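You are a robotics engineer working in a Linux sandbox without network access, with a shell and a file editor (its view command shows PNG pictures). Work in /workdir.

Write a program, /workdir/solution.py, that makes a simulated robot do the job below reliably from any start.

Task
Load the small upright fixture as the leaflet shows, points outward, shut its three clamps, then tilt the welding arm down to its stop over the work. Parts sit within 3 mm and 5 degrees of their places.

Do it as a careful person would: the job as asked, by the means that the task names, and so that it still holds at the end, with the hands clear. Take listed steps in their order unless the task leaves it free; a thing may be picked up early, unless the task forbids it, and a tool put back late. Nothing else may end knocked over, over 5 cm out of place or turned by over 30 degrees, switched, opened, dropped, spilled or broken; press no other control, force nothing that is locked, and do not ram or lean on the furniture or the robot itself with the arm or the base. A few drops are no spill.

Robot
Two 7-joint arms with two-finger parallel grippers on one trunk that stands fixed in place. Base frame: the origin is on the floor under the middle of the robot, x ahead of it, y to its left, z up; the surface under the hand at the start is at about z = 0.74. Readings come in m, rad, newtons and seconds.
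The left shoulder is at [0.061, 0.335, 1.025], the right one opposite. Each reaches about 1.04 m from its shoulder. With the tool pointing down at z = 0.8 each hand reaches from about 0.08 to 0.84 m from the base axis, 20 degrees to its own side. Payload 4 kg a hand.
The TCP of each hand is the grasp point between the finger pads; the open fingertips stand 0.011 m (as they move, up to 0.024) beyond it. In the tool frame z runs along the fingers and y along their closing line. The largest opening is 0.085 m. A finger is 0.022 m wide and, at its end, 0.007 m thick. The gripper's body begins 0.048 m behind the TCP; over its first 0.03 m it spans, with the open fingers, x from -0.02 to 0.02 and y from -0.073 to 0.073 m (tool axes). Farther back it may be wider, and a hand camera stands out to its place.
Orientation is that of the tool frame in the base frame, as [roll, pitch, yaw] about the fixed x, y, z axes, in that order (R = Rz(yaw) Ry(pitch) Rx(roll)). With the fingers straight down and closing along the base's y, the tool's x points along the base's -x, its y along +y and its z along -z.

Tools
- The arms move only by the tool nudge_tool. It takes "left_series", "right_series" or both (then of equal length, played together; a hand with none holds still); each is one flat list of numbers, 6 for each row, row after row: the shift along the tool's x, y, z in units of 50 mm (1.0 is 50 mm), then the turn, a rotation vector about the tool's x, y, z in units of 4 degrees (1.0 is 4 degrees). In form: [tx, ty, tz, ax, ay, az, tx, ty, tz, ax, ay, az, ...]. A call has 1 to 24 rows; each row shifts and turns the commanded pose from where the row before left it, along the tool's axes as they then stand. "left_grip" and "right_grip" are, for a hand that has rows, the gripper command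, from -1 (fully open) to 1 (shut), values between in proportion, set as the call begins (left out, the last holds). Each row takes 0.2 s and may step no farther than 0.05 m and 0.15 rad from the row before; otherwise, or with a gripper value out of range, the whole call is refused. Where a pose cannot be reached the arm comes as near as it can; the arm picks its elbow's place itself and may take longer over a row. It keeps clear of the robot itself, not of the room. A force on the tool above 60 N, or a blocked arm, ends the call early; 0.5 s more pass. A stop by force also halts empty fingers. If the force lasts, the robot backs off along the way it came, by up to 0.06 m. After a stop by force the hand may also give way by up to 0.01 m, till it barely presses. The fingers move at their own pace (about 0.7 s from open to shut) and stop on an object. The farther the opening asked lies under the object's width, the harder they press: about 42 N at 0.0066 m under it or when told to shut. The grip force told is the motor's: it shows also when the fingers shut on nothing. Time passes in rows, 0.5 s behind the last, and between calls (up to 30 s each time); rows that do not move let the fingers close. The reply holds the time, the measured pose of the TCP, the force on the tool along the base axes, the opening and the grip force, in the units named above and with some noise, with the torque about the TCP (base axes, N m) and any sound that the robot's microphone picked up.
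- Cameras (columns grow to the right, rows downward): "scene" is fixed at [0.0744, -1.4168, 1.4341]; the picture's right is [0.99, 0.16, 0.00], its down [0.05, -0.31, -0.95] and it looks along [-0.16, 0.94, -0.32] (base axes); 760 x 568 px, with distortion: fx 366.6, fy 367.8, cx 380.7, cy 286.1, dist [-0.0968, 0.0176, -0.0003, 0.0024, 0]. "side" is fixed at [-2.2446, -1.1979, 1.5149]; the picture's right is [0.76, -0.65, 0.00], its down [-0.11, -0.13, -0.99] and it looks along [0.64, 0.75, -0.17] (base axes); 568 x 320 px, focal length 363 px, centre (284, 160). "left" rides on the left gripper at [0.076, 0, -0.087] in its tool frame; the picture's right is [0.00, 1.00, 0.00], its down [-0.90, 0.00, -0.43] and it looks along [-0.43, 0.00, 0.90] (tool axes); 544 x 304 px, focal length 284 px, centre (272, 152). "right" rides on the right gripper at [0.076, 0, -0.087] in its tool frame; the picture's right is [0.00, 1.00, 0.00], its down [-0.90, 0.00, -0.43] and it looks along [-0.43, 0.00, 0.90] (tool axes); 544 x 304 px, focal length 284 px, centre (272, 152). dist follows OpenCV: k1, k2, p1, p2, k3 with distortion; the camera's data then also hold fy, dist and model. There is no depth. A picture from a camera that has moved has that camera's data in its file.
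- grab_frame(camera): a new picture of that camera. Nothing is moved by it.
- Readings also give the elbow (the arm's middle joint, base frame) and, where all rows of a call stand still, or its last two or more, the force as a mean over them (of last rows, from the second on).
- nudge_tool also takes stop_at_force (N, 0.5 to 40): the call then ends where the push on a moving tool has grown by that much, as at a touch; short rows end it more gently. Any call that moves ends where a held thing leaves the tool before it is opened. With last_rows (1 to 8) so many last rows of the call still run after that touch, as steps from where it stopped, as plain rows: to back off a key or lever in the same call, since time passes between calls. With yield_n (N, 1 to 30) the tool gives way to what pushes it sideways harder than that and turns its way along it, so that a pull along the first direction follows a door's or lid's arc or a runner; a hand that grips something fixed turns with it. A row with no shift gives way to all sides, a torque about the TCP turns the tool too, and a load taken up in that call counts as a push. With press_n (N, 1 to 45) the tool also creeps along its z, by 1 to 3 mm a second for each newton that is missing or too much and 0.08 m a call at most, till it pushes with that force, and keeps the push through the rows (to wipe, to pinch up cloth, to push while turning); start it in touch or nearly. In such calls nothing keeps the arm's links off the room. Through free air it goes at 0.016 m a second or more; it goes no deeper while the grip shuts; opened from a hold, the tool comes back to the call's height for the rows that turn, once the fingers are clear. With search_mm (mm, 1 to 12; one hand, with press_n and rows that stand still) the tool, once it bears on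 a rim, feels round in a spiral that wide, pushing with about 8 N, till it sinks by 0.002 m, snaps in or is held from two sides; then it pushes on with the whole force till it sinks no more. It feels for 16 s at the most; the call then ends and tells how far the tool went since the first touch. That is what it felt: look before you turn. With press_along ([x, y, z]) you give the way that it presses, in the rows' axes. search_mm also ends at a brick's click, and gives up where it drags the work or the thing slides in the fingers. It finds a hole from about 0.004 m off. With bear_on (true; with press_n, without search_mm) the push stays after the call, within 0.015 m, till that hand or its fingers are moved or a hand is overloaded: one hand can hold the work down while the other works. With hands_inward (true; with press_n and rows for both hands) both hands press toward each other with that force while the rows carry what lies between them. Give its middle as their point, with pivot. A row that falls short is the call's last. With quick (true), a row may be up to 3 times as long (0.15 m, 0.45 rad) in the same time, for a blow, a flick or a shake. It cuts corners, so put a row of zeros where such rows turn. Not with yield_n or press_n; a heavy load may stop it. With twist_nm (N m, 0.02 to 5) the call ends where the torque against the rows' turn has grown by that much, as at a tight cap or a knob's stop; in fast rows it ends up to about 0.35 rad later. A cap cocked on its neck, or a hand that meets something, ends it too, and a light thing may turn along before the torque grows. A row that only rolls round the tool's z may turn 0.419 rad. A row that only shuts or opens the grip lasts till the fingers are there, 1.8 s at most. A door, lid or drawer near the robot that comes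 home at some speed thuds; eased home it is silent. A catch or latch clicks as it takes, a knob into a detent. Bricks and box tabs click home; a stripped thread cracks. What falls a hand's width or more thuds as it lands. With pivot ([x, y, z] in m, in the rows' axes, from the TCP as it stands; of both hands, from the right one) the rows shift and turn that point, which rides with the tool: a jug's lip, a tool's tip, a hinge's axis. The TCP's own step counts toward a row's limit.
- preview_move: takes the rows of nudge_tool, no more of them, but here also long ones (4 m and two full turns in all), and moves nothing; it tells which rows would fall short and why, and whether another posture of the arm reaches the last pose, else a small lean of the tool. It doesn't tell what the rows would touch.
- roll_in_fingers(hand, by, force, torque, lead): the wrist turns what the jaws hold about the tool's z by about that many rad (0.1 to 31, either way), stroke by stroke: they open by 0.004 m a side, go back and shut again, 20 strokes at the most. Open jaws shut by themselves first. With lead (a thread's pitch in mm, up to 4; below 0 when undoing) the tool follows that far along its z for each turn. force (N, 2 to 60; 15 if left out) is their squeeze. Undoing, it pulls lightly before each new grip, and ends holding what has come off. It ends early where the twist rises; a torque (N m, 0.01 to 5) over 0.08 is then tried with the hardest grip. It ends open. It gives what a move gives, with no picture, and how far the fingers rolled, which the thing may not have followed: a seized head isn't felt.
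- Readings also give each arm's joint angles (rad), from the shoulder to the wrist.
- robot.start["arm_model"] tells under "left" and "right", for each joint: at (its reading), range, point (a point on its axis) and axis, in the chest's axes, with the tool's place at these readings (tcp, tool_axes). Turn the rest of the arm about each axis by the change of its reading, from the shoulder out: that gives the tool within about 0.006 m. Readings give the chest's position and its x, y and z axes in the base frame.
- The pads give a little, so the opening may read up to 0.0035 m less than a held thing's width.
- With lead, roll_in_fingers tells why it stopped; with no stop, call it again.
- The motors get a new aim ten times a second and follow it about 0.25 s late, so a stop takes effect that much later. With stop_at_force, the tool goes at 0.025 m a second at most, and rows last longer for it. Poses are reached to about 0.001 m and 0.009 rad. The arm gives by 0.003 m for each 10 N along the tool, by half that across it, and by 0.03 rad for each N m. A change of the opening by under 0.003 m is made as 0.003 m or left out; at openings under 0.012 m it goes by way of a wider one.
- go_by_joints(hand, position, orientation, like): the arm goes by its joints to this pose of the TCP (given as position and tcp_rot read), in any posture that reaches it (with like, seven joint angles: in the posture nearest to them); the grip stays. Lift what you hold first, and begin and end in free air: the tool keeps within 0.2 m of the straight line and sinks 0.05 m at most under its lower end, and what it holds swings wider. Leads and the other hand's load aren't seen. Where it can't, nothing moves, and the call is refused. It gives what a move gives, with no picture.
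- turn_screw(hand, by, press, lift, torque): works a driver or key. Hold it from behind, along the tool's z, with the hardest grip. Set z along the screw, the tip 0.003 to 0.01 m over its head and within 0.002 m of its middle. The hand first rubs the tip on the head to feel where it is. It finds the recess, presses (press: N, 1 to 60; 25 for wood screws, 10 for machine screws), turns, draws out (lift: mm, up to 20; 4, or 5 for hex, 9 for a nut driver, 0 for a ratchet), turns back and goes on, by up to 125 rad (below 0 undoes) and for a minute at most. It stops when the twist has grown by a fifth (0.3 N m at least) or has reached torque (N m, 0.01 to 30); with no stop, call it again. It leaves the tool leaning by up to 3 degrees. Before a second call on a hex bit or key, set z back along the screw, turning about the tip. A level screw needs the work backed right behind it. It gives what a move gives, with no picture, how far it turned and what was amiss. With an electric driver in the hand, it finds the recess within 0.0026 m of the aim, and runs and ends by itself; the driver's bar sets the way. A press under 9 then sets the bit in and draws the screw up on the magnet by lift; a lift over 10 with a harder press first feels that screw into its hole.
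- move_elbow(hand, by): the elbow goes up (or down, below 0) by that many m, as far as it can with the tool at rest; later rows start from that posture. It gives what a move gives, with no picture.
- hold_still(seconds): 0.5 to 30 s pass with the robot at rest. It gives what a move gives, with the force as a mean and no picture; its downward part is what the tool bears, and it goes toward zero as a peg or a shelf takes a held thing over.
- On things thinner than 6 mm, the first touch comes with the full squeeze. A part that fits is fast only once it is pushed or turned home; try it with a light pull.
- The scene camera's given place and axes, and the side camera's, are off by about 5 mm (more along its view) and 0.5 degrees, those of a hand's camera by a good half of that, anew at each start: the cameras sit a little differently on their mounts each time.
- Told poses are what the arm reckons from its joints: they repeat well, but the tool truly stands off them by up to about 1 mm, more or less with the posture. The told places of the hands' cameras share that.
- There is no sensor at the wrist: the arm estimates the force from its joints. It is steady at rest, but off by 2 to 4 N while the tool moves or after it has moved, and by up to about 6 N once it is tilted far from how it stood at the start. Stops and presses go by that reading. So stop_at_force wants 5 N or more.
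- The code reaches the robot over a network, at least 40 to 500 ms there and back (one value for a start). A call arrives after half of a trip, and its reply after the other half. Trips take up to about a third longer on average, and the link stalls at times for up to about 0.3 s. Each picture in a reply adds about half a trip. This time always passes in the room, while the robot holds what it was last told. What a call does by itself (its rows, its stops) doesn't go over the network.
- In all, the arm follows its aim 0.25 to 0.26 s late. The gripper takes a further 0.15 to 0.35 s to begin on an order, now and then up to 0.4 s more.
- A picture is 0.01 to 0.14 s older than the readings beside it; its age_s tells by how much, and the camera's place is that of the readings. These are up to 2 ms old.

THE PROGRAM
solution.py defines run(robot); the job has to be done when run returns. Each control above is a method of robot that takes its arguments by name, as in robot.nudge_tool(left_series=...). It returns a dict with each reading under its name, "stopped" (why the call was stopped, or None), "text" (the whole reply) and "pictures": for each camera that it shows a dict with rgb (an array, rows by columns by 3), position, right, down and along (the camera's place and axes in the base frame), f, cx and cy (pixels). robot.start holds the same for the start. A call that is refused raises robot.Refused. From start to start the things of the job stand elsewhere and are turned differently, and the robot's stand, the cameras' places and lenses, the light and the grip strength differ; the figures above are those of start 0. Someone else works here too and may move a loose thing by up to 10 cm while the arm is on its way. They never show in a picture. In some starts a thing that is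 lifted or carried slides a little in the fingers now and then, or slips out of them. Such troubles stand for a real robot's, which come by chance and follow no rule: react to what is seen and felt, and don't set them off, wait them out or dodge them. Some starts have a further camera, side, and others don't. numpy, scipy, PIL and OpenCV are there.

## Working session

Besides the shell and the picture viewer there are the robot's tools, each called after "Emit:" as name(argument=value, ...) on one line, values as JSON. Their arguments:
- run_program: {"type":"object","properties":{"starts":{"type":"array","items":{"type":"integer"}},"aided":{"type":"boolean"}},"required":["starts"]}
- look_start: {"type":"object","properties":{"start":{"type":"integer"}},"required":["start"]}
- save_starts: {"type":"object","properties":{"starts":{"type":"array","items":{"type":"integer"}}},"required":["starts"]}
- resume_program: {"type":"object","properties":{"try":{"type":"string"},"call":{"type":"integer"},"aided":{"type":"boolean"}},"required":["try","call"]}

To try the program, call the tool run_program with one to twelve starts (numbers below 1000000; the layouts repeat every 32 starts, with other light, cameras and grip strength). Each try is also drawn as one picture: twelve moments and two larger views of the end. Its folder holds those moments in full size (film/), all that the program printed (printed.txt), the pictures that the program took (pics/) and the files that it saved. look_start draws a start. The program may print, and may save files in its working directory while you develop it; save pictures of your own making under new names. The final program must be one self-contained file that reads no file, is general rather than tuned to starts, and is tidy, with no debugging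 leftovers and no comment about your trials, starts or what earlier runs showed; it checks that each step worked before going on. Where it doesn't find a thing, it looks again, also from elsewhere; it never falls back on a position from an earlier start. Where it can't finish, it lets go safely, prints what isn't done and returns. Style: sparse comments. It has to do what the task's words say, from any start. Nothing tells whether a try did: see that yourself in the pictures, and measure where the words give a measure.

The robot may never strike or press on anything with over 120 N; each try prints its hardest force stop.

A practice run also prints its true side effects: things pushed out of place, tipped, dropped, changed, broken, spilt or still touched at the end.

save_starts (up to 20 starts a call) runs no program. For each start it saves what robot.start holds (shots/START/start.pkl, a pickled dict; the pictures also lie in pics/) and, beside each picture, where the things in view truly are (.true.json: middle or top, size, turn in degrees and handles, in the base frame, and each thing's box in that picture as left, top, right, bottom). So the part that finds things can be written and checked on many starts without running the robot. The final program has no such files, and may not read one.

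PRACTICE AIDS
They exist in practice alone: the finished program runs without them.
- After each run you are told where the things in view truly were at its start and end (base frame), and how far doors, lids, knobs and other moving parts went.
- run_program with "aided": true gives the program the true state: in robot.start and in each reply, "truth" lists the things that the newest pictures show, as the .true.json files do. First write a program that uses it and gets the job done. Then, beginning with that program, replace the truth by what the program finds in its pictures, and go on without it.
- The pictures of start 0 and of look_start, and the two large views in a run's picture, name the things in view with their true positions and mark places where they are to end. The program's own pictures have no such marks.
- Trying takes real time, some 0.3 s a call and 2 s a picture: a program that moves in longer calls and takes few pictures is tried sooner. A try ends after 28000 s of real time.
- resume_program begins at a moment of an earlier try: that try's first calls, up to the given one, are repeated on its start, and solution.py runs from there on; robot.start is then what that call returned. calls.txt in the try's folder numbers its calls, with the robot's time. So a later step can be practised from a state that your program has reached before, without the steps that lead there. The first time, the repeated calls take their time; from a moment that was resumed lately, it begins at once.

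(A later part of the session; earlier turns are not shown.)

```bash
cd /workdir && ls dev dev/src && wc -l dev/src/*.py && cat dev/fakeall.sh && cat dev/build.py
```

```text
dev:
base0.py
base1.py
build.py
carve.py
fake.py
fakeall.sh
fingfit.py
fit0.py
fix.pkl
fix2.pkl
fixfit.py
hook.py
kin0.py
lay.py
lg.sh
loads.py
mont.py
off.py
partfit.py
shots.py
show.py
slips.py
src
src_v1
sub.py
t1.py
t2.py
t3.py
t4.py
t5.py
t6.py
t7.py
t8.py
tastray.py
tcal.py
tend.py
thold.py
thold2.py
tloc.py
tpad.py
tpad2.py
tplan.py
tri.py
troute.py
truthutil.py
tsurvey.py
ttube.py
ttube2.py
ttube3.py
zoom.py

dev/src:
10_geom.py
20_model.py
25_parts.py
30_arm.py
40_see.py
50_plan.py
60_watch.py
65_look.py
70_handle.py
80_job.py
   175 dev/src/10_geom.py
   104 dev/src/20_model.py
   123 dev/src/25_parts.py
   207 dev/src/30_arm.py
   244 dev/src/40_see.py
   323 dev/src/50_plan.py
   184 dev/src/60_watch.py
   202 dev/src/65_look.py
   401 dev/src/70_handle.py
   195 dev/src/80_job.py
  2158 total
#!/bin/bash
# fakeall.sh starts...
cd /workdir; python dev/build.py out=/tmp/sol.py >/dev/null
export NOBUILD=1 OMP_NUM_THREADS=1 OPENBLAS_NUM_THREADS=1
echo ${@:-$(seq 0 21)} | tr ' ' '\n' | xargs -P2 -I{} sh -c 'timeout 270 python -W ignore dev/fake.py {} || echo {} TIMEOUT' 2>&1 | sort -n
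import sys,glob,re
# build.py [final] [extra files...]
args=sys.argv[1:]; final='final' in args; extra=[a for a in args if a.endswith('.py') and not a.startswith('out=')]
out=[a[4:] for a in args if a.startswith('out=')]; out=out[0] if out else '/workdir/solution.py'
parts=[]
for f in sorted(glob.glob('/workdir/dev/src/*.py')):
    t=open(f).read().strip('\n')
    if t.startswith('    '): parts[-1]+='\n\n'+t
    else: parts.append(t)
if not final: parts.insert(1,open('/workdir/dev/hook.py').read().strip('\n'))
if not final: extra.insert(0,'/workdir/dev/truthutil.py')
parts+=[open(f).read().strip('\n') for f in extra]
s='\n\n\n'.join(parts)+'\n'
if final: s=''.join(l for l in s.splitlines(True) if not l.rstrip().endswith('# DEV'))
open(out,'w').write(s); print(out,len(s.splitlines()),'lines')
```

```bash
cd /workdir && cat dev/src/10_geom.py dev/src/20_model.py dev/src/25_parts.py dev/src/30_arm.py
```

```text
"""Loads the upright fixture, shuts its clamps and tilts the welding arm down.

Lengths are in mm, angles in degrees, poses are 4 x 4 matrices. The world frame is the fixture's:
origin on the bench between the nests, x toward the welding arm, y to the left, z up.
"""
import heapq
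import itertools
import math
from collections import Counter, namedtuple
from contextlib import suppress
from copy import copy
from dataclasses import dataclass, replace
from functools import cached_property, lru_cache, partial

import cv2
import numpy as np
from numpy.linalg import inv, norm
from scipy.spatial import ConvexHull
from scipy.spatial.transform import Rotation


class Setback(Exception):
    """A step did not work out; the job goes on from what a new look shows."""


class Lost(Setback):
    """A part is not where it was thought to be."""

    def __init__(self, part, how='is not where it was'):
        super().__init__(f'the {part.kind.name} {how}')
        self.part = part


class Missing(Exception):
    """A search has found nothing."""


class NoWay(Setback):
    """No motion was found for a step; nothing has been touched."""


# ---------------------------------------------------------------- geometry

CORNERS = np.array(list(itertools.product((-1., 1.), repeat=3)))


def unit(v):
    return v / np.maximum(norm(v, axis=-1, keepdims=True), 1e-9)


def frame(axes, origin=(0, 0, 0)):
    pose = np.eye(4)
    pose[:3, :3], pose[:3, 3] = axes, origin
    return pose


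def shift(x=0., y=0., z=0.):
    return frame(np.eye(3), (x, y, z))


def twist(v):
    return frame(cv2.Rodrigues(np.radians(np.array(v[3:6], float)))[0], v[:3])


def turn(x=0., y=0., z=0.):
    return twist((0, 0, 0, x, y, z))


def about(point, rotation):
    return shift(*point) @ rotation @ inv(shift(*point))


def change(a, b):
    """Shift and rotation vector from pose a to pose b, in a's axes."""
    d = inv(a) @ b
    return np.r_[d[:3, 3], Rotation.from_matrix(d[:3, :3]).as_rotvec(degrees=True)]


def roll_pitch_yaw(pose):
    yaw = math.atan2(pose[1, 0], pose[0, 0])
    rest = turn(z=-math.degrees(yaw)) @ pose
    return [math.atan2(-rest[1, 2], rest[1, 1]), math.atan2(-rest[2, 0], rest[0, 0]), yaw]


def apart(a, b):
    d = change(a, b)
    return norm(d[:3]), norm(d[3:])


def carry(pose, points):
    return np.asarray(points, float) @ pose[:3, :3].T + pose[:3, 3]


def dense(path, step, angle):
    """The poses along a path, at most step and angle apart."""
    poses = [path[0]]
    for a, b in zip(path, path[1:]):
        d = change(a, b)
        n = max(1, int(np.ceil(max(norm(d[:3]) / step, norm(d[3:]) / angle) - 1e-6)))
        poses += [a @ twist(d * k / n) for k in range(1, n + 1)]
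    return np.array(poses)


def straightened(path):
    """A path without the poses at which it just goes on as before."""
    bends = [b for a, b, c in zip(path, path[1:], path[2:]) if norm(change(a, b) - change(b, c)) > 0.01]
    return path[:1] + bends + path[1:][-1:]


def box(x0, x1, y0, y1, z0, z1):
    """A box is the matrix that maps the cube CORNERS onto it."""
    low, high = np.array([x0, y0, z0]), np.array([x1, y1, z1])
    return frame(np.diag(np.abs(high - low) / 2), (low + high) / 2)


def rod(a, b, wide, thick=None):
    a, b = np.asarray(a, float), np.asarray(b, float)
    side = unit(np.cross(b - a, (1, 1e-4, 1e-3)))
    rods = np.zeros(a.shape[:-1] + (4, 4))
    rods[..., :3, :] = np.stack([np.cross(side, unit(b - a)) * wide, side * (thick or wide),
                                 (b - a) / 2, (a + b) / 2], -1)
    rods[..., 3, 3] = 1
    return rods


def gaps(boxes, others, reach):
    """For each row of boxes, its least separation from the others, capped at reach."""
    flat = boxes.reshape(-1, 4, 4)
    size, other_size = np.abs(flat[:, :3, :3]).sum(2) + reach, np.abs(others[:, :3, :3]).sum(2)
    near = np.ones((len(flat), len(others)), bool)
    for k in range(3):
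        near &= np.abs(flat[:, k, 3, None] - others[:, k, 3]) < size[:, k, None] + other_size[:, k]
    i, j = np.nonzero(near)
    a, b = flat[i, :3, :3], others[j, :3, :3]
    u, v = unit(a.transpose(0, 2, 1)), unit(b.transpose(0, 2, 1))
    axes = unit(np.concatenate([u, v, np.cross(u[:, :, None], v[:, None]).reshape(-1, 9, 3) + 1e-7], 1))
    between = np.abs(axes @ (flat[i, :3, 3:] - others[j, :3, 3:]))[..., 0]
    least = np.full(len(flat), float(reach))
    np.minimum.at(least, i, (between - np.abs(axes @ a).sum(2) - np.abs(axes @ b).sum(2)).max(1))
    return least.reshape(len(boxes), -1).min(1)


def lowest(boxes):
    """For each row of boxes, the height of its lowest corner."""
    return (boxes[..., 2, 3] - np.abs(boxes[..., 2, :3]).sum(-1)).min(-1)


def hidden(points, eye, boxes, skin=0.8):
    """Which points the boxes, shrunk by skin, hide from the eye."""
    to_cube = inv(boxes)
    start = np.einsum('bij,pj->pbi', to_cube[:, :3, :3], points) + to_cube[:, :3, 3]
    ray = to_cube[:, :3, :3] @ eye + to_cube[:, :3, 3] - start + 1e-9
    half = np.maximum(1 - skin / norm(boxes[:, :3, :3], axis=1), 0.2)
    a, b = (-half - start) / ray, (half - start) / ray
    return (np.minimum(a, b).max(2).clip(0, None) < np.maximum(a, b).min(2).clip(None, 1)).any(1)


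def edges_of(vertices):
    """A convex solid's edges: two ends, two face normals, and (shows as an outline, shows as a crease, slack)."""
    vertices = np.array(vertices, float)
    hull = ConvexHull(vertices)
    normals = hull.equations[:, :3]
    return np.array([[*vertices[np.intersect1d(hull.simplices[i], hull.simplices[j])], normals[i], normals[j],
                      (1, normals[i] @ normals[j] < 0.5, 0)]
                     for i in range(len(normals)) for j in hull.neighbors[i]
                     if j < i and normals[i] @ normals[j] < 0.999])


def line_edges(corners, normal, slack=0.):
    """The edges along a run of corners, which show from the side that the normal points to."""
    return np.array([[a, b, normal, normal, (0, 1, slack)] for a, b in zip(corners, corners[1:])], float)


def box_edges(boxes):
    return np.concatenate([edges_of(carry(b, CORNERS)) for b in boxes])
# ---------------------------------------------------------------- the hand

DOWN = turn(y=180)
OPEN, CLEAR = 85., 22.
PADS = np.array([0., 0, 13])


def backed(tool, distance):
    return tool @ shift(z=-distance)


def tip(width):
    """How far the fingertips stand beyond the TCP at an opening."""
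    return 23.9 - 0.93 * (56.94 - np.sqrt(57.15 ** 2 - (width / 2 - 4.9) ** 2))


@lru_cache(None)
def hand_boxes(width):
    t, h, k = tip(width), width / 2, width / OPEN
    finger = [box(-11, 11, h, h + 7.5, t - 38, t), box(-11, 11, h, h + 14, t - 38, t - 6),
              box(-14, 14, h, h + 22, t - 55, t - 38), rod((0, h + 8, t - 45), (0, 13, -80), 20, 6),
              rod((0, h + 17 + 6 * k, t - 48), (0, 55 + 11 * k, -66 - 20 * k), 14, 8)]
    body = [box(-20, 20, -44, 44, -100, -48), box(-52, -30, -19, 19, -117, -80),
            box(35, 66, -6, 6, -122, -98), rod((73.1, 0, -86), (84.8, 0, -106.8), 13.5, 15),
            box(35, 73, -46, 46, -160, -134), box(-25, 25, -55, 55, -195, -155)]
    wrist = [turn(z=a) @ box(-41, 41, -17, 17, -300, -92) for a in (0, 45, 90, 135)]
    return np.array(finger + [turn(z=180) @ b for b in finger] + body + wrist)


PAD_EDGES = np.concatenate([line_edges(np.multiply(corners, (1, side, 1)), (1, 0, -1)) for side in (1, -1) for corners in (
    [(11, 44.25, -25.9), (11, 49.5, -25.9), (11, 49.5, 8.3), (11, 44.25, 8.3), (11, 44.25, -25.9)],
    [(9.3, 42.5, 10.8), (-10.5, 42.5, 10.8), (-10.5, 42.5, -20)])])


# ---------------------------------------------------------------- the fixture

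MIRROR = np.diag([1., -1, 1, 1])
NEST_Y, NEST_Z = 75.2, 29.8


def both(boxes):
    return list(boxes) + [MIRROR @ b for b in boxes]


BARS = both([shift(y=NEST_Y) @ turn(z=a) @ box(26.2, 32.2, -18, 18, NEST_Z, 33.2) for a in (0, 90, 180, 270)])
STOPS = both([box(9, 18.9, 57.3, 62.35, 124.5, 178.8)]) + [box(8.4, 18.3, -27.9, 27.9, 69, 84.5)]
PLATES = both([box(-32, 32, NEST_Y - 32, NEST_Y + 32, 25, NEST_Z), box(13.6, 19, 57.4, 167.7, 124.5, 178.4),
               box(19.9, 40.7, 125.2, 145.05, 6.7, 178.3)]) + [
    box(-39.7, 54.9, -169.9, 169.9, 0, 6.7), box(-89.6, 19, -27.5, 27.5, 64, 69),
    box(56, 155.3, -30.1, 54.8, 0, 5.9)]
FITTINGS = both([box(-8, 14, 114, 158, 143, 161), box(10, 14, 114, 130, 136, 168), box(-4, 6, 99, 114, 147, 157),
                 box(-12, 12, NEST_Y - 12, NEST_Y + 12, 6.7, 25)]) + [
    box(-84, -41, -9, 9, 69, 92), box(-56, -41, -16, 16, 69, 73), box(-41, -23.5, -5, 5, 77, 87), box(-46, -20, -12, 12, 6.7, 64),
    box(105, 145, -14, 44, 5.9, 102)]
FIXTURE = np.array(BARS + STOPS + PLATES + FITTINGS)
FIXTURE_EDGES = box_edges(BARS + STOPS + PLATES)
BENCH = box(-900, 900, -1200, 1200, -100, 0)
BENCH_TOP = (-159, 420, -303, 470)
BEYOND = box(-200, 250, 480, 900, 0, 100)
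LEAFLETS = np.array([box(248, 600, -222, 222, 108, 147), rod((286, 0, 120), (480, 0, 386), 40, 222),
                     box(270, 900, 250, 1200, 0, 330), *both([box(245, 600, 194, 222, 0, 110)])])


def on_bench(points):
    return ((points[..., :2] > BENCH_TOP[::2]) & (points[..., :2] < BENCH_TOP[1::2])).all(-1)


def brink(points):
    """How far points lie from the bench's open edges."""
    return (points[..., :2] - BENCH_TOP[::2]).min(-1)


class Lever:
    """A handle that swings about the z axis of its hinge; its x axis points to the grip when it is open."""

    def __init__(self, name, colour, hinge, radius, travel, boxes):
        self.name, self.colour, self.hinge, self.radius, self.travel = name, colour, hinge, radius, travel
        self.shape, self.angle, self.home = np.array(boxes), 0., False

    def pose(self, angle):
        return self.hinge @ turn(z=angle)

    def grip(self, angle):
        return carry(self.pose(angle), (self.radius, 0, 0))

    def boxes(self):
        return self.pose(self.angle) @ self.shape


def clamp_levers():
    shape = [box(0, 30, -4.5, 4.5, -3.5, 3.5), box(29, 61, -5, 5, -5, 5), box(35, 55, -7, 7, -7, 7)]
    left = shift(-3.5, 148.5, 152) @ turn(z=201.7) @ turn(x=180)
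    right = shift(-3.5, -148.5, 152) @ turn(z=158.3)
    middle = shift(-73.5, 0, 87) @ turn(x=90) @ turn(z=67.6)
    return [Lever(name + ' clamp', 'red', hinge, 45, 98, shape)
            for name, hinge in (('left', left), ('right', right), ('middle', middle))]


def welding_arm():
    hinge = shift(125, 8, 85) @ turn(x=90) @ turn(z=90)
    shape = [box(116, 134, -1, 17, 85, 245), box(108, 142, -9, 25, 236, 270), box(114, 136, -3, 19, 268, 317),
             rod((112, -1, 242), (52, -51, 188), 11), rod((135, 15, 250), (172, 38, 272), 11),
             rod((172, 40, 272), (150, 42, 90), 12)]
    return Lever('welding arm', 'orange', hinge, 208, 50, inv(hinge) @ np.array(shape))
# ---------------------------------------------------------------- the parts

class Kind:
    """A part's shape, its symmetries, the ways it can rest on the bench and the ways to take hold of it.
    ways_round are turns of it that look much alike."""

    def __init__(self, name, width, solids, boxes, symmetries, rests, grasps, edges=None, ways_round=(np.eye(4),)):
        self.name, self.width, self.solids = name, width, [np.array(s, float) for s in solids]
        self.edges = np.concatenate([edges_of(s) for s in solids]) if edges is None else edges
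        self.points = np.concatenate(self.solids)
        self.middle = (self.points.min(0) + self.points.max(0)) / 2
        self.boxes, self.symmetries, self.rests, self.ways_round = np.array(boxes), symmetries, rests, ways_round
        self.shades = self.boxes[:len(solids) * (len(solids) > 1)]
        self.grasps = [(cost, pose @ shift(z=-tip(width))) for cost, pose in grasps]

    def every_grasp(self, more=()):
        """The costs and the poses of its grasps, and some more, under each of its symmetries."""
        costs, poses = zip(*[(cost, s @ pose) for s in self.symmetries for cost, pose in (*more, *self.grasps)])
        return np.array(costs), np.array(poses)


class Part:
    def __init__(self, kind, pose):
        self.kind, self.pose, self.slot = kind, pose, None

    @property
    def middle(self):
        return carry(self.pose, self.kind.middle)

    def boxes(self):
        return self.pose @ self.kind.boxes

    def outline(self):
        """Points that a good picture of it takes in."""
        return carry(self.pose, np.unique(self.kind.points.round(-1), axis=0) * 0.9 + 0.1 * self.kind.middle)

    def viewing_distance(self):
        return 170 + 0.6 * np.ptp(self.outline(), axis=0).max()


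def ways_of(kind, pose):
    """The poses that look much like this one, but for those that stand on the point."""
    return [pose @ way for way in kind.ways_round if (pose @ way)[2, 2] > -0.5]


def nearby(part, reach):
    """The poses of a part that is pushed up to so far and turned a little."""
    offsets = np.arange(-reach, reach + 1, 2)
    places = part.middle * (1, 1, 0) + [(x, y, 0) for x in offsets for y in offsets]
    return strewn(shift(*-part.middle[:2]) @ part.pose, places, offsets[np.abs(offsets) < 9])


def strewn(pose, places, yaws):
    poses = np.tile([turn(z=yaw) @ pose for yaw in yaws], (len(places), 1, 1, 1))
    poses[..., :3, 3] += places[:, None]
    return poses.reshape(-1, 4, 4)


def square(half, z):
    return [(a * half, b * half, z) for a in (-1, 1) for b in (-1, 1)]


def tube(half, bore, low, high, slope, placed=np.eye(4)):
    """The corners and the edges of a square tube with rounded corners whose upper end is cut at a slope."""
    def at(x, y, upper):
        return carry(placed, (x, y, high + slope * y if upper else low))

    sides = [turn(z=a)[:2, :2] for a in (0, 90, 180, 270, 0)]
    solid = [at(*side @ (half, y * half), upper) for side in sides[:4] for y in (-0.81, 0.81) for upper in (0, 1)]
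    edges = [edges_of(solid)]
    edges[0][:, 4, 2] = np.where(norm(edges[0][:, 0] - edges[0][:, 1], axis=1) > 50, 1.2, 0.25)
    for side, y in itertools.product(sides[:4], (-0.85, 0.85)):
        border = [at(*side @ (half - 0.2, y * half), upper) for upper in (0, 1)]
        edges.append(line_edges(border, placed[:3, :2] @ side[:, 0], 1.2))
    for upper, normal in enumerate(((0, 0, -1), (0, -slope, 1))):
        edges.append(line_edges([at(*side @ (bore, bore), upper) for side in sides], placed[:3, :3] @ normal, 0.25))
    return solid, np.concatenate(edges)


def corner_rise(lean):
    """How far the middle of a leaning fingertip stands above its lowest corner."""
    return 11 * abs(np.sin(np.radians(lean)))


def foot_kind():
    grasps = [(max(-lean, 2.5 * lean) / 100, shift(lean / 8, 0, 6.8 + corner_rise(lean)) @ turn(y=-lean) @ DOWN)
              for lean in (-50, -45, -40, -32, -22, -11, 0, 11, 22)]
    return Kind('foot', 18.4, [square(25, 0) + square(25, 5), square(9.2, 5) + square(9.2, 18.7) + square(7, 22)],
                [box(-25, 25, -25, 25, 0, 5), box(-9.2, 9.2, -9.2, 9.2, 5, 22)],
                [turn(z=a) for a in (0, 90, 180, 270)], [np.eye(4)], grasps)


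def upright_kind():
    solid, edges = tube(12.5, 9.3, 0, 171.3, 1)
    grasps = [(abs(lean) / 60, turn(z=a) @ shift(lean / 8 - 6, 0, 138) @ turn(y=-lean) @ DOWN)
              for a in (0, 180) for lean in (0, 12, 24)]
    for a, lean, z, flip in itertools.product((0, 90, 180, 270), (50, 62, 75, 90, 108, 126), (55, 80, 105, 130, 146), (0, 180)):
        grasps.append((abs(z - 105) / 60 + abs(lean - 62) / 80 + flip / 600, turn(z=a)
                       @ shift(10 - corner_rise(90 - lean), 0, z) @ turn(y=-lean) @ DOWN @ turn(z=flip)))
    ways_round = [about((0, 0, 86), turn(x=b)) @ turn(z=a) for a in (0, 180, 90, 270) for b in (0, 180)]
    lying = [shift(-86, 0, 12.5) @ turn(y=90) @ way for way in ways_round]
    boxes = [box(-12.5, 12.5, y, 12.5, low, high) for y, low, high in ((-12.5, 0, 160), (-5, 160, 173), (4, 173, 185))]
    return Kind('upright', 25, [solid], boxes, [np.eye(4)], lying, grasps, edges, ways_round)


def cross_kind():
    solid, edges = tube(10, 7.7, -62, 62, 0, turn(x=90))
    grasps = [(abs(y) / 100 + abs(lean) / 60 + (z > -5) * 0.2,
               shift(0, y, z + corner_rise(lean)) @ turn(x=lean) @ turn(z=90) @ DOWN)
              for y in (-50, -40, -32, -24, 0, 24, 36, 50) for lean in (-30, -22, -15, -8, 0, 8, 15, 22, 30) for z in (-7.5, -2)]
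    return Kind('cross tube', 20, [solid], [box(-10, 10, -62, 62, -10, 10)],
                [turn(y=a) @ turn(z=b) for a in (0, 90, 180, 270) for b in (0, 180)],
                [shift(z=10) @ turn(z=90)], grasps, edges)


FOOT, UPRIGHT, CROSS = foot_kind(), upright_kind(), cross_kind()
NEEDED = {FOOT: 2, UPRIGHT: 2, CROSS: 1}


def dangles(kind, hold):
    """Whether it is an upright held by its top. That topples if it drops clear of the fingers."""
    return kind is UPRIGHT and hold[2, 2] < -0.8

# ---------------------------------------------------------------- the arms

STAND = np.array([box(-45, 45, -45, 45, 740, 1700), box(-160, 150, -450, 450, 640, 745)]
                 + both([box(10, 110, 285, 385, 740, 1000)]))
TRUNK = np.array([*STAND, *both([shift(61, 335) @ turn(z=a) @ box(-62, 62, -26, 26, 960, 1130) for a in (0, 45, 90, 135)])])


class Chain:
    """An arm's kinematics in the robot's base frame; joint angles are in rad."""

    def __init__(self, start, name):
        model, chest = start['arm_model'][name], np.array(start['chest position'])
        self.home, self.range = np.array(model['at']), np.array(model['range'])
        self.points, self.axes = (np.array(model['point']) + chest) * 1000, unit(np.array(model['axis']))
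        self.tool = frame(Rotation.from_matrix(np.transpose(model['tool_axes'])).as_matrix(),
                          (model['tcp'] + chest) * 1000)
        self.skew = np.array([np.cross(np.eye(3), axis) for axis in self.axes])
        self.straight, points, axes = (a[0] for a in self.forward(np.zeros((1, 7))))
        self.signs = np.sign(np.where(np.arange(7) % 2, axes[:, 1], axes[:, 2]))
        self.shoulder = points[1]
        self.lengths = np.diff(np.r_[points[1::2, 2], self.straight[2, 3]])

    def forward(self, q):
        """Tool poses, joint points and joint axes for rows of joint angles."""
        d = (q - self.home)[..., None, None]
        links = np.tile(np.eye(4), q.shape + (1, 1))
        links[..., :3, :3] += np.sin(d) * self.skew + (1 - np.cos(d)) * (self.skew @ self.skew)
        links[..., :3, 3] = self.points - (links[..., :3, :3] @ self.points[..., None])[..., 0]
        for k in range(1, 7):
            links[:, k] = links[:, k - 1] @ links[:, k]
        points = (links[..., :3, :3] @ self.points[..., None])[..., 0] + links[..., :3, 3]
        return links[:, 6] @ self.tool, points, (links[..., :3, :3] @ self.axes[..., None])[..., 0]

    def follow(self, q, poses):
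        """Joint paths of least motion from each posture in q through the poses, and their worst misses."""
        paths, worst = [], np.zeros(len(q))
        for pose in poses:
            for _ in range(3):
                tool, points, axes = self.forward(q)
                jacobian = np.concatenate([np.cross(axes, tool[:, None, :3, 3] - points) / 1000, axes], 2)
                spin = np.cross(tool[:, :3, :3], pose[:3, :3], axisa=1, axisb=0).sum(1) / 2
                miss = np.c_[(pose[:3, 3] - tool[:, :3, 3]) / 1000, spin]
                square = jacobian.transpose(0, 2, 1) @ jacobian + 1e-5 * np.eye(6)
                q = q + (jacobian @ np.linalg.solve(square, miss[..., None]))[..., 0]
            paths.append(q)
            worst = np.maximum(worst, norm(miss, axis=1))
        return np.stack(paths, 1), worst

    def span(self, poses):
        """Distances from the shoulder to the wrist."""
        return norm(poses[..., :3, 3] - self.lengths[2] * poses[..., :3, 2] - self.shoulder, axis=-1)

    def postures(self, pose):
        """Postures with the elbow up that come close to a pose."""
        def euler(m):
            a, b = np.arctan2(m[1, 2], m[0, 2]), np.arccos(np.clip(m[2, 2], -1, 1))
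            c = np.arctan2(m[2, 1], -m[2, 0])
            return (a, b, c), (a + np.pi, -b, c + np.pi)

        upper, fore, hand = self.lengths
        wrist = pose[:3, 3] - hand * pose[:3, 2] - self.shoulder
        span, way = min(norm(wrist), upper + fore - 1), unit(wrist)
        bend = np.arccos(np.clip((span ** 2 - upper ** 2 - fore ** 2) / (2 * upper * fore), -1, 1))
        lift = np.arctan2(fore * np.sin(bend), upper + fore * np.cos(bend))
        up, found = unit((0, 0, 1) - way * way[2]), []
        for swivel in np.radians(np.arange(-72, 73, 18)):
            z = np.cos(lift) * way + np.sin(lift) * (np.cos(swivel) * up + np.sin(swivel) * np.cross(way, up))
            x = unit(way - z * (way @ z))
            axes = np.c_[x, np.cross(z, x), z]
            rest = (axes @ turn(y=np.degrees(bend))[:3, :3]).T @ pose[:3, :3] @ self.straight[:3, :3].T
            found += [np.r_[a, bend, b] * self.signs for a in euler(axes) for b in euler(rest)]
        q = (np.array(found) + np.pi) % (2 * np.pi) - np.pi
        return q[self.margin(q) > 0.04]

    def margin(self, q):
        return np.minimum(q - self.range[:, 0], self.range[:, 1] - q).min(-1)


class Arm:
    """One arm with its gripper and camera. 'told' poses are in the robot's frame, 'base' maps them to the world."""

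    def __init__(self, robot, name, readings):
        self.robot, self.name, self.readings = robot, name, readings
        self.side = 1 if name == 'left' else -1
        self.chain = Chain(robot.start, name)
        self.base = self.mean_base = shift(-500, 0, -740)
        self.aim = self.told
        self.mount = inv(self.told) @ camera_pose(robot.start['pictures'][name])
        self.lens, self.wood = np.eye(4), None
        self.calibrated = self.parked = False
        self.load = self.hold = self.down = None
        self.refused = []

    def read(self, key):
        return np.array(self.readings[f'{self.name}_{key}'], float)

    @property
    def told(self):
        return frame(Rotation.from_euler('xyz', self.read('tcp_rot')).as_matrix(), self.read('position') * 1000)

    @property
    def tool(self):
        return self.base @ self.told

    @property
    def joints(self):
        return self.read('joint angles')

    @property
    def width(self):
        return float(self.read('opening') * 1000)

    @property
    def force(self):
        return self.base[:3, :3] @ self.read('wrist_force')

    @property
    def dangling(self):
        return self.load is not None and dangles(self.load.kind, self.hold)

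    def boxes(self):
        hand = hand_boxes(round(self.width))
        return hand if self.load is None else np.concatenate([hand, self.hold @ self.load.kind.boxes])

    def links(self, q):
        """Tool poses and the boxes of upper arm and forearm, in the world."""
        tools, points, _ = self.chain.forward(q)
        shoulder, elbow, wrist = points[:, 1], points[:, 3], points[:, 5]
        links = np.stack([rod(shoulder + 0.3 * (elbow - shoulder), elbow + 45 * unit(elbow - shoulder), 50),
                          rod(elbow, wrist + 45 * unit(wrist - elbow), 48)], 1)
        return self.base @ tools, self.base @ links

    def call(self, control, **arguments):
        try:
            reply = getattr(self.robot, control)(**arguments)
        except self.robot.Refused as refusal:
            raise NoWay(f'{control} was refused: {refusal}')
        self.readings.update(reply)
        if self.load is not None:
            self.load.pose = self.tool @ self.hold
        log_call(self, control, arguments, reply)  # DEV
        return reply

    def play(self, poses, **options):
        """Sends told poses as rows; returns why the motion ended early, if it did."""
        for first in range(0, len(poses), 24):
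            path = [self.aim, *poses[first:first + 24]]
            rows = [change(a, b) / (50, 50, 50, 4, 4, 4) for a, b in zip(path, path[1:])]
            reply = self.call('nudge_tool', **{self.name + '_series': np.ravel(rows).tolist()}, **options)
            distance, angle = apart(path[-1], self.told)
            trouble = reply['stopped'] or ('out of reach' if 'out of reach' in reply['text'] or distance > 20 else None)
            astray = (distance > 2.5 or angle > 1.2) and norm(self.force) < 7
            self.aim = self.told if trouble or astray else path[-1]
            if trouble:
                return trouble
        return None

    def move(self, path, step=30., touch=None, trim=False):
        """Moves through world poses. touch: force that ends it; trim: makes up for the present tracking error."""
        self.parked = False
        to_told = (self.aim @ inv(self.told) if trim else np.eye(4)) @ inv(self.base)
        stops, poses = [self.aim, *(to_told @ pose for pose in path)], [self.aim]
        for a, b, c in zip(stops, stops[1:], stops[2:] + stops[-1:]):
            poses += list(dense([a, b], step, min(7, 1 + step / 4))[1:])
            if touch is None and unit(change(a, b)) @ unit(change(b, c)) < 0.85:
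                poses.append(b)
        return self.play(poses[1:], **({} if touch is None else {'stop_at_force': touch}))

    def go(self, path, **options):
        trouble = self.move(path, **options)
        self.mind_load()
        if trouble:
            raise Setback(trouble)

    def mind_load(self):
        if self.load is not None and self.width < self.load.kind.width - 6:
            part, self.load = self.load, None
            raise Lost(part, 'slipped out')

    def swing(self, q):
        """Goes by the joints to a posture; tells whether the arm is now in it."""
        self.parked = False
        pose = self.chain.forward(q[None])[0][0]
        try:
            reply = self.call('go_by_joints', hand=self.name, position=(pose[:3, 3] / 1000).tolist(), like=q.tolist(),
                              orientation=roll_pitch_yaw(pose))
        except NoWay as refusal:
            log('REFUSED', refusal, self.joints, q, pp(self.base @ pose @ inv(DOWN)))  # DEV
            self.refused.append(q)
            return False
        self.aim = pose if apart(pose, self.told)[0] < 5 else self.told
        if reply['stopped']:
            raise Setback(reply['stopped'])
        log('   swung', q, np.abs(self.joints - q).max().round(2))  # DEV
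        return np.abs(self.joints - q).max() < 0.3

    def grip(self, width):
        command = float(np.clip(1 - 2 * width / OPEN, -1, 1))
        self.call('nudge_tool', **{self.name + '_series': [0.] * 30, self.name + '_grip': command})

    def rest(self):
        self.call('hold_still', seconds=0.5)


def camera_pose(picture):
    axes = np.c_[picture['right'], picture['down'], picture['along']]
    return frame(Rotation.from_matrix(axes).as_matrix(), np.array(picture['position']) * 1000)
```

```bash
cd /workdir && cat dev/src/50_plan.py
```

```text
# ---------------------------------------------------------------- getting about

RING = [(150, -240), (-10, -240), (-130, -210), (-130, -90), (-130, 90), (-130, 210), (-10, 240), (150, 240)]
FLOOR = 34
Route = namedtuple('Route', 'cost strain poses')


def polar(points):
    """Points on the bench as complex numbers round the fixture, with angle 0 in front of it."""
    return 40 - points[..., 0] + 1j * points[..., 1]


def roundabout(a, b):
    """About how far it is between points on the bench, going round the front of the fixture."""
    a, b = polar(a), polar(b)
    return np.hypot(abs(a) - abs(b), (abs(a) + abs(b)) / 2 * (np.angle(a) - np.angle(b)))


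class Lattice:
    """Stations between two tool poses: a point of the tool (x, y, z), its spin about an axis and its share of the tilt."""

    def __init__(self, start, goal, point, axis):
        self.point, self.axis, self.axes = point, np.array(axis, float), Rotation.from_matrix(start[:3, :3])
        whole = Rotation.from_matrix(goal[:3, :3]) * self.axes.inv()
        *vector, scalar = whole.as_quat(canonical=True)
        spin = 2 * np.degrees(np.arctan2(self.axis @ vector, scalar))
        self.tilt = (whole * Rotation.from_rotvec(-spin * self.axis, degrees=True)).as_rotvec(degrees=True)
        self.turns = [(spin, 1)] + [(spin - 360 * np.sign(spin), 1)] * bool(abs(spin) > 40)
        a, self.goal = tuple(carry(start, point)), tuple(carry(goal, point))
        self.start, self.lean = (*a, 0, 0), norm(self.tilt)
        self.places = {a[:2], self.goal[:2], *RING, *((min(x, p[0]), p[1]) for p in (a, self.goal) for x in (-85, -130, -170))}
        low, high = sorted((a[2], self.goal[2]))
        self.levels = {low, high, *(z for z in low + np.array((20, 60, 115, 190, 280, 390)) if abs(z - high) > 12 and z < 520)}

    def next_to(self, here):
        points = [(*p, here[2]) for p in self.places] + [(*here[:2], z) for z in self.levels] + [self.goal]
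        return {point + turned for point in points for turned in [here[3:]] + self.turns * (not here[4])} - {here}

    def length(self, a, b):
        return math.hypot(math.dist(a[:3], b[:3]), 2 * (b[3] - a[3]), 2 * self.lean * (b[4] - a[4]))

    def left(self, here):
        return self.length(here, self.goal + (here[3:] if here[4] else self.turns[0]))

    def sketch(self, turned):
        """A rough route round the front of the fixture."""
        a, b = (np.angle(polar(np.array(p))) for p in (self.start, self.goal))
        ring = [p for p in RING if min(a, b) + 0.2 < np.angle(polar(np.array(p))) < max(a, b) - 0.2][::1 if a < b else -1]
        points = [self.start[:3], *((*p, max(self.start[2], self.goal[2])) for p in ring), self.goal]
        stations = np.c_[points, np.linspace((0, 0), turned, len(points))]
        return [pose for a, b in zip(stations, stations[1:]) for pose in self.poses(a, b, 999, 45)[1:]]

    def poses(self, a, b, step, angle):
        count = max(math.dist(a[:3], b[:3]) / step, math.hypot(b[3] - a[3], self.lean * (b[4] - a[4])) / angle)
        x = np.linspace(a, b, 2 + int(count))
        axes = (Rotation.from_rotvec(x[:, 4:] * self.tilt, degrees=True)
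                * Rotation.from_rotvec(x[:, 3:4] * self.axis, degrees=True) * self.axes).as_matrix()
        poses = np.tile(np.eye(4), (len(x), 1, 1))
        poses[:, :3, :3], poses[:, :3, 3] = axes, x[:, :3] - axes @ self.point
        return poses


class Cell:
    """The two arms and what is in their way. One arm works at a time, the other waits at its side."""

    def __init__(self, robot):
        readings = dict(robot.start)
        self.robot = robot
        self.arms = [Arm(robot, name, readings) for name in ('right', 'left')]
        self.clamps, self.welder = clamp_levers(), welding_arm()
        self.parts, self.clutter, self.floor = [], np.array([BEYOND]), FLOOR
        self.random = np.random.default_rng(0)

    def other(self, arm):
        return self.arms[arm is self.arms[0]]

    def things(self, but=()):
        held = [arm.load for arm in self.arms]
        movable = [t for t in (*self.clamps, self.welder, *self.parts) if t not in but and t not in held]
        return np.concatenate([FIXTURE] + [thing.boxes() for thing in movable])

    def obstacles(self, but=()):
        return np.concatenate([self.things(but), LEAFLETS, self.clutter, [BENCH]])

    def surroundings(self, arm, planning=False, but=()):
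        """The obstacles, the stand and, unless it is yet to make way, the other arm."""
        boxes, other = [self.obstacles(but), arm.base @ STAND], self.other(arm)
        if other.parked or not planning:
            tools, links = other.links(other.joints[None])
            boxes += [links[0], tools[0] @ other.boxes()]
        return np.concatenate(boxes)

    @staticmethod
    def strain(arm, q, poses, obstacles):
        """How awkward it is to follow dense poses from each posture in q (infinite if impossible), and the last postures."""
        paths, miss = arm.chain.follow(q, inv(arm.base) @ poses)
        margin = arm.chain.margin(paths).min(1)
        bend, flex = paths[..., 3].min(1), np.abs(paths[..., 5]).min(1)
        jerk = np.abs(np.diff(paths, axis=1, prepend=q[:, None])).max((1, 2))
        cost = 6 * np.maximum(0, 0.35 - margin) + 4 * np.maximum(0, 0.6 - bend) + 2 * np.maximum(0, 0.3 - flex)
        cost[(miss > 0.004) | (margin < 0.05) | (bend < 0.3) | (jerk > 0.6)] = np.inf
        able = np.flatnonzero(np.isfinite(cost))
        if len(able):
            links = arm.links(paths[able, ::-2].reshape(-1, 7))[1].reshape(len(able), -1, 2, 4, 4)
            gap, droop = gaps(links, obstacles, 50), unit(links[:, :, 1, :3, 2])[..., 2].max(1)
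            cost[able] += np.where(gap < 10, np.inf, (50 - gap) / 40 + np.maximum(0, droop - 0.3))
        return cost, paths[:, -1]

    @staticmethod
    def in_reach(arm, poses):
        span = arm.chain.span(inv(arm.base) @ poses)
        return (255 < span.min() and span.max() < 727
                and gaps(poses[:, None] @ hand_boxes(40), arm.base @ TRUNK, 15).min() >= 14)

    def postures(self, arm, path, planning=False):
        """Postures from which the arm can follow a path, the best first, with their costs."""
        poses = dense(path, 45, 10)
        q = arm.chain.postures(inv(arm.base) @ poses[0]) if self.in_reach(arm, poses) else ()
        if not len(q):
            return []
        cost = self.strain(arm, q, poses, self.surroundings(arm, planning))[0] + 0.08 * np.abs(q - arm.joints).sum(1)
        cost += 0.6 * (np.abs(q[:, [0, 2]]) > 1.8).any(1) + 0.2 * np.abs(q[:, 2])
        return [(cost[k], q[k]) for k in np.argsort(cost) if np.isfinite(cost[k])]

    def route(self, arm, q, start, path, part=None, hold=None, planning=False):
        """The best way from a pose, held in one of the postures q, to a path that the arm can then follow.
        A part is carried low, over the bare bench and away from its brink, in case it should fall."""
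        loaded, obstacles, things = part is not None, self.surroundings(arm, planning, [part]), self.obstacles([part])[:-1]
        if loaded:
            boxes = np.concatenate([hand_boxes(round(part.kind.width)), hold @ part.kind.boxes])
            lattice = Lattice(start, path[0], carry(hold, part.kind.middle), (0, 0, 1))
        else:
            boxes, lattice = arm.boxes(), Lattice(start, path[0], np.zeros(3), start[:3, 2])
        least = min(4, gaps(np.array([start, path[0]])[:, None] @ boxes, obstacles, 9).min() - 1)

        def blocked(poses):
            return not self.in_reach(arm, poses) or gaps(poses[:, None] @ boxes, obstacles, least + 1).min() < least

        @lru_cache(None)
        def barred(station):
            return blocked(lattice.poses(station, station, 1, 1)[1:])

        def hazard(a, b):
            if blocked(lattice.poses(a, b, 45, 10)[1:]):
                return np.inf
            poses = lattice.poses(a, b, 10, 3)
            swept = poses[:, None] @ boxes
            gap, low = gaps(swept, obstacles, 22), lowest(swept)
            rate = 10 * (1 - gap / 22) ** 2 + np.maximum(0, self.floor - low) / 3 * (a[:2] != b[:2])
            if loaded:
                middles = poses @ (*lattice.point, 1)
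                under = gaps(rod(middles[:, :3], middles[:, :3] * (1, 1, 0), 25), things, 20)
                rate += low / 60 + (20 - under.clip(0)) / 10 + (60 - brink(middles)).clip(0, 100) / 15
                rate += dangles(part.kind, hold) * (6 * (low > 41) + 2 * (under < 8))
            return np.inf if gap.min() < least else rate.mean()

        def outlook(station):
            return lattice.left(station) * (2 + loaded * (0.6 + (station[2] + lattice.goal[2]) / 120)) / 400

        order, reached, checks = itertools.count(), set(), 0
        heap = [(0, next(order), 0, [lattice.start], q, np.zeros(len(q)), 'reached')]
        while heap:
            total, _, cost, way, q, strain, stage = heapq.heappop(heap)
            here, steps = way[-1], []
            if stage == 'done':
                legs = [lattice.poses(a, b, 9999, 20)[1:] for a, b in zip(way, way[1:])]
                return Route(total, strain.min(), [start, *np.concatenate(legs)])
            if here in reached or checks > 2000 and here[:3] != lattice.goal or stage == 'guessed' and barred(here):
                continue
            if stage == 'guessed':
                checks += 1
                cost += lattice.length(*way[-2:]) * (1 + hazard(*way[-2:])) / 400 + 0.05
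                if np.isfinite(cost):
                    more, q = self.strain(arm, q, lattice.poses(*way[-2:], 45, 10)[1:], obstacles)
                    steps, checks = [(q, np.maximum(strain, more), 'reached')], checks + 8
            elif here[:3] == lattice.goal and here[4]:
                reached.add(here)
                ahead, q = self.strain(arm, q, dense(path, 45, 10), obstacles)
                cost, steps = cost + strain.min() / 2, [(q, ahead, 'done')]
            else:
                reached.add(here)
                for there in lattice.next_to(here) - reached:
                    guess = lattice.length(here, there) * (1 + loaded * (here[2] + there[2]) / 150) / 400 + outlook(there)
                    heapq.heappush(heap, (cost + guess + strain.min(), next(order), cost, way + [there], q, strain, 'guessed'))
            for q, strain, stage in steps:
                able = np.isfinite(strain)
                if able.any():
                    total = cost + strain.min() + outlook(here)
                    heapq.heappush(heap, (total, next(order), cost, way, q[able], strain[able], stage))
        return None

    def drive(self, arm, poses):
        """Follows some poses, feeling its way wherever they run close to something."""
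        obstacles, near = (self.obstacles()[:-1], 10) if arm.load is None else (self.obstacles(), 14)
        legs = [(b, gaps(dense([a, b], 10, 3)[:, None] @ arm.boxes(), obstacles, 15).min() < near)
                for a, b in zip(poses, poses[1:]) if max(apart(a, b)) > 0.1]
        for tight, group in itertools.groupby(legs, key=lambda leg: leg[1]):
            path = [pose for pose, _ in group]
            if tight:
                arm.go(path, step=10, touch=16)
            else:
                arm.go(path, step=32 if arm.load is None else 12 if arm.dangling else 20)

    def travel(self, arm, path):
        """Brings an empty hand to the start of a path, in a posture that can follow it."""
        self.park(self.other(arm))
        self.arrive(arm, path)

    def arrive(self, arm, path):
        for _ in range(6):
            postures = self.postures(arm, path)
            route = postures and self.route(arm, arm.joints[None], arm.tool, path)
            log('   route', route and (round(route.cost, 2), round(route.strain, 2), len(route.poses)), postures and round(postures[0][0], 2))  # DEV
            swing = postures and (not route or route.strain > postures[0][0] + 1) and self.swing_over(arm, path, postures)
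            if swing:
                way_out, stops, way_in = swing
                self.drive(arm, way_out)
                if all(arm.swing(stop) for stop in stops):
                    return self.drive(arm, way_in)
            elif route:
                return self.drive(arm, route.poses)
            else:
                break
        raise NoWay('no way to the next pose')

    def exits(self, arm, q, pose, obstacles):
        """Ways from a pose, held in posture q, out into free air, and the postures at their ends; short ones first."""
        boxes = arm.boxes()
        least = min(4, gaps((pose @ boxes)[None], obstacles, 9)[0] - 1)
        margin = min(0.05, arm.chain.margin(q) - 0.02)
        links = min(10, gaps(arm.links(q[None])[1], obstacles, 15)[0] - 3)
        heap, seen, found = [(0, 0, 0, [pose], q)], set(), []
        while heap and len(seen) < 900:
            _, _, cost, way, q = heapq.heappop(heap)
            here = way[-1]
            if gaps((here @ boxes)[None], obstacles, 30)[0] >= 29 and all(apart(here, end)[0] > 70 for end in found):
                found.append(here)
                yield straightened(way), q
            steps = [shift(*d) for d in (*np.eye(3) * 25, *np.eye(3)[:2] * -25, here[:3, 2] * -25)]
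            if here[2, 2] > -0.97:
                steps.append(about(here[:3, 3], turn(*10 * unit(np.cross(here[:3, 2], (0, 0, -1))))))
            for step in steps:
                poses = dense([here, step @ here], 7, 2.6)[1:]
                key = (*(poses[-1, :3, 3] / 15).round(), round(20 * poses[-1, 2, 2]))
                gap = gaps(poses[:, None] @ boxes, obstacles, 30) if key not in seen else None
                if gap is None or gap.min() < least or not self.in_reach(arm, poses[-1:]):
                    continue
                seen.add(key)
                path, miss = arm.chain.follow(q[None], inv(arm.base) @ poses[1::2])
                end = path[:, -1]
                if miss[0] < 0.004 and arm.chain.margin(end)[0] > margin and gaps(arm.links(end)[1], obstacles, 15)[0] > links:
                    total = cost + 1 + 2 * np.mean((1 - gap / 30) ** 3)
                    heapq.heappush(heap, (total + (30 - gap[-1]) / 8, len(seen), total, way + [poses[-1]], end[0]))

    def swing_over(self, arm, path, postures):
        """A change of posture: the way out into free air, the stops for the joints, and the way in to the path."""
        obstacles = self.surroundings(arm)
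        ways_out = list(itertools.islice(self.exits(arm, arm.joints, arm.tool, obstacles), 3))
        for _, posture in postures[:5]:
            for way_in, goal in itertools.islice(self.exits(arm, posture, path[0], obstacles), 2):
                for way_out, q in ways_out:
                    stops = self.joint_path(arm, q, goal, obstacles)
                    if stops is not None:
                        return way_out, stops, way_in[::-1]
        return None

    def joint_path(self, arm, start, goal, obstacles):
        """Stops along a free way in joint space: two random trees grow toward each other, then corners are cut."""
        def line(a, b, step):
            return np.linspace(a, b, 2 + int((np.abs(b - a) * (1, 1, 1, 1, 1, 1, 0.4)).max() / step))

        def clearance(q):
            tools, links = arm.links(q)
            ahead = 100 + (inv(arm.base) @ tools)[:, 0, 3]
            refused = np.min([np.full(len(q), 45.), *(60 * norm(q - bad, axis=1) for bad in arm.refused)], 0)
            return np.min([gaps(tools[:, None] @ arm.boxes(), obstacles, 45), gaps(links, obstacles, 20) + 20, ahead, refused], 0)

        ends = np.array([start, goal])
        at_ends = np.maximum(clearance(ends) - 6, (-99, 10))

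        def free(a, b):
            for q in (line(a, b, 0.3), line(a, b, 0.04)):
                needed = (at_ends + 30 * norm(q[:, None] - ends, axis=2)).min(1).clip(None, 35)
                if (clearance(q) < needed).any():
                    return False
            return True

        def split(a, b):
            points = arm.links(np.linspace(a, b, 7))[0][:, :3, 3]
            bow = norm(points - np.linspace(points[0], points[-1], 7), axis=1).max()
            return [b] if bow < 35 and len(line(a, b, 0.9)) < 3 else split(a, (a + b) / 2) + split((a + b) / 2, b)

        trees, stops = [[[start]], [[goal]]], [start, goal] if free(start, goal) else None
        for attempt in range(160 if stops is None and free(goal, goal) else 0):
            grown, other = trees[attempt % 2], trees[1 - attempt % 2]
            aim = start + self.random.random() * (goal - start) + self.random.normal(0, 0.25 + attempt / 200, 7)
            aim = np.clip(aim, arm.chain.range[:, 0] + 0.15, arm.chain.range[:, 1] - 0.15)
            branch = min(grown, key=lambda b: norm(b[-1] - aim))
            q = branch[-1] + (aim - branch[-1]) * min(1, 1.2 / norm(aim - branch[-1]))
            if free(branch[-1], q):
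                grown.append(branch + [q])
                facing = min(other, key=lambda b: norm(b[-1] - q))
                if free(q, facing[-1]):
                    stops = (grown[-1] + facing[::-1])[::1 - 2 * (attempt % 2)]
                    break
        if stops is None:
            return None
        path = [start]
        while len(stops) > 1:
            stops = stops[next(k for k in range(len(stops) - 1, 0, -1) if k == 1 or free(stops[0], stops[k])):]
            path += split(path[-1], stops[0])
        return path[1:]

    def draw_back(self):
        """Takes an empty hand away from whatever it may be touching."""
        for arm in self.arms:
            if not arm.parked and not arm.load and gaps((arm.tool @ arm.boxes())[None], self.obstacles(), 20)[0] < 19:
                arm.move([backed(arm.tool, CLEAR)], step=4, touch=10)

    def park(self, arm):
        if not arm.parked:
            self.arrive(arm, [arm.base @ shift(230, arm.side * 680, 1200) @ turn(z=arm.side * 35) @ DOWN])
            arm.parked = True
```

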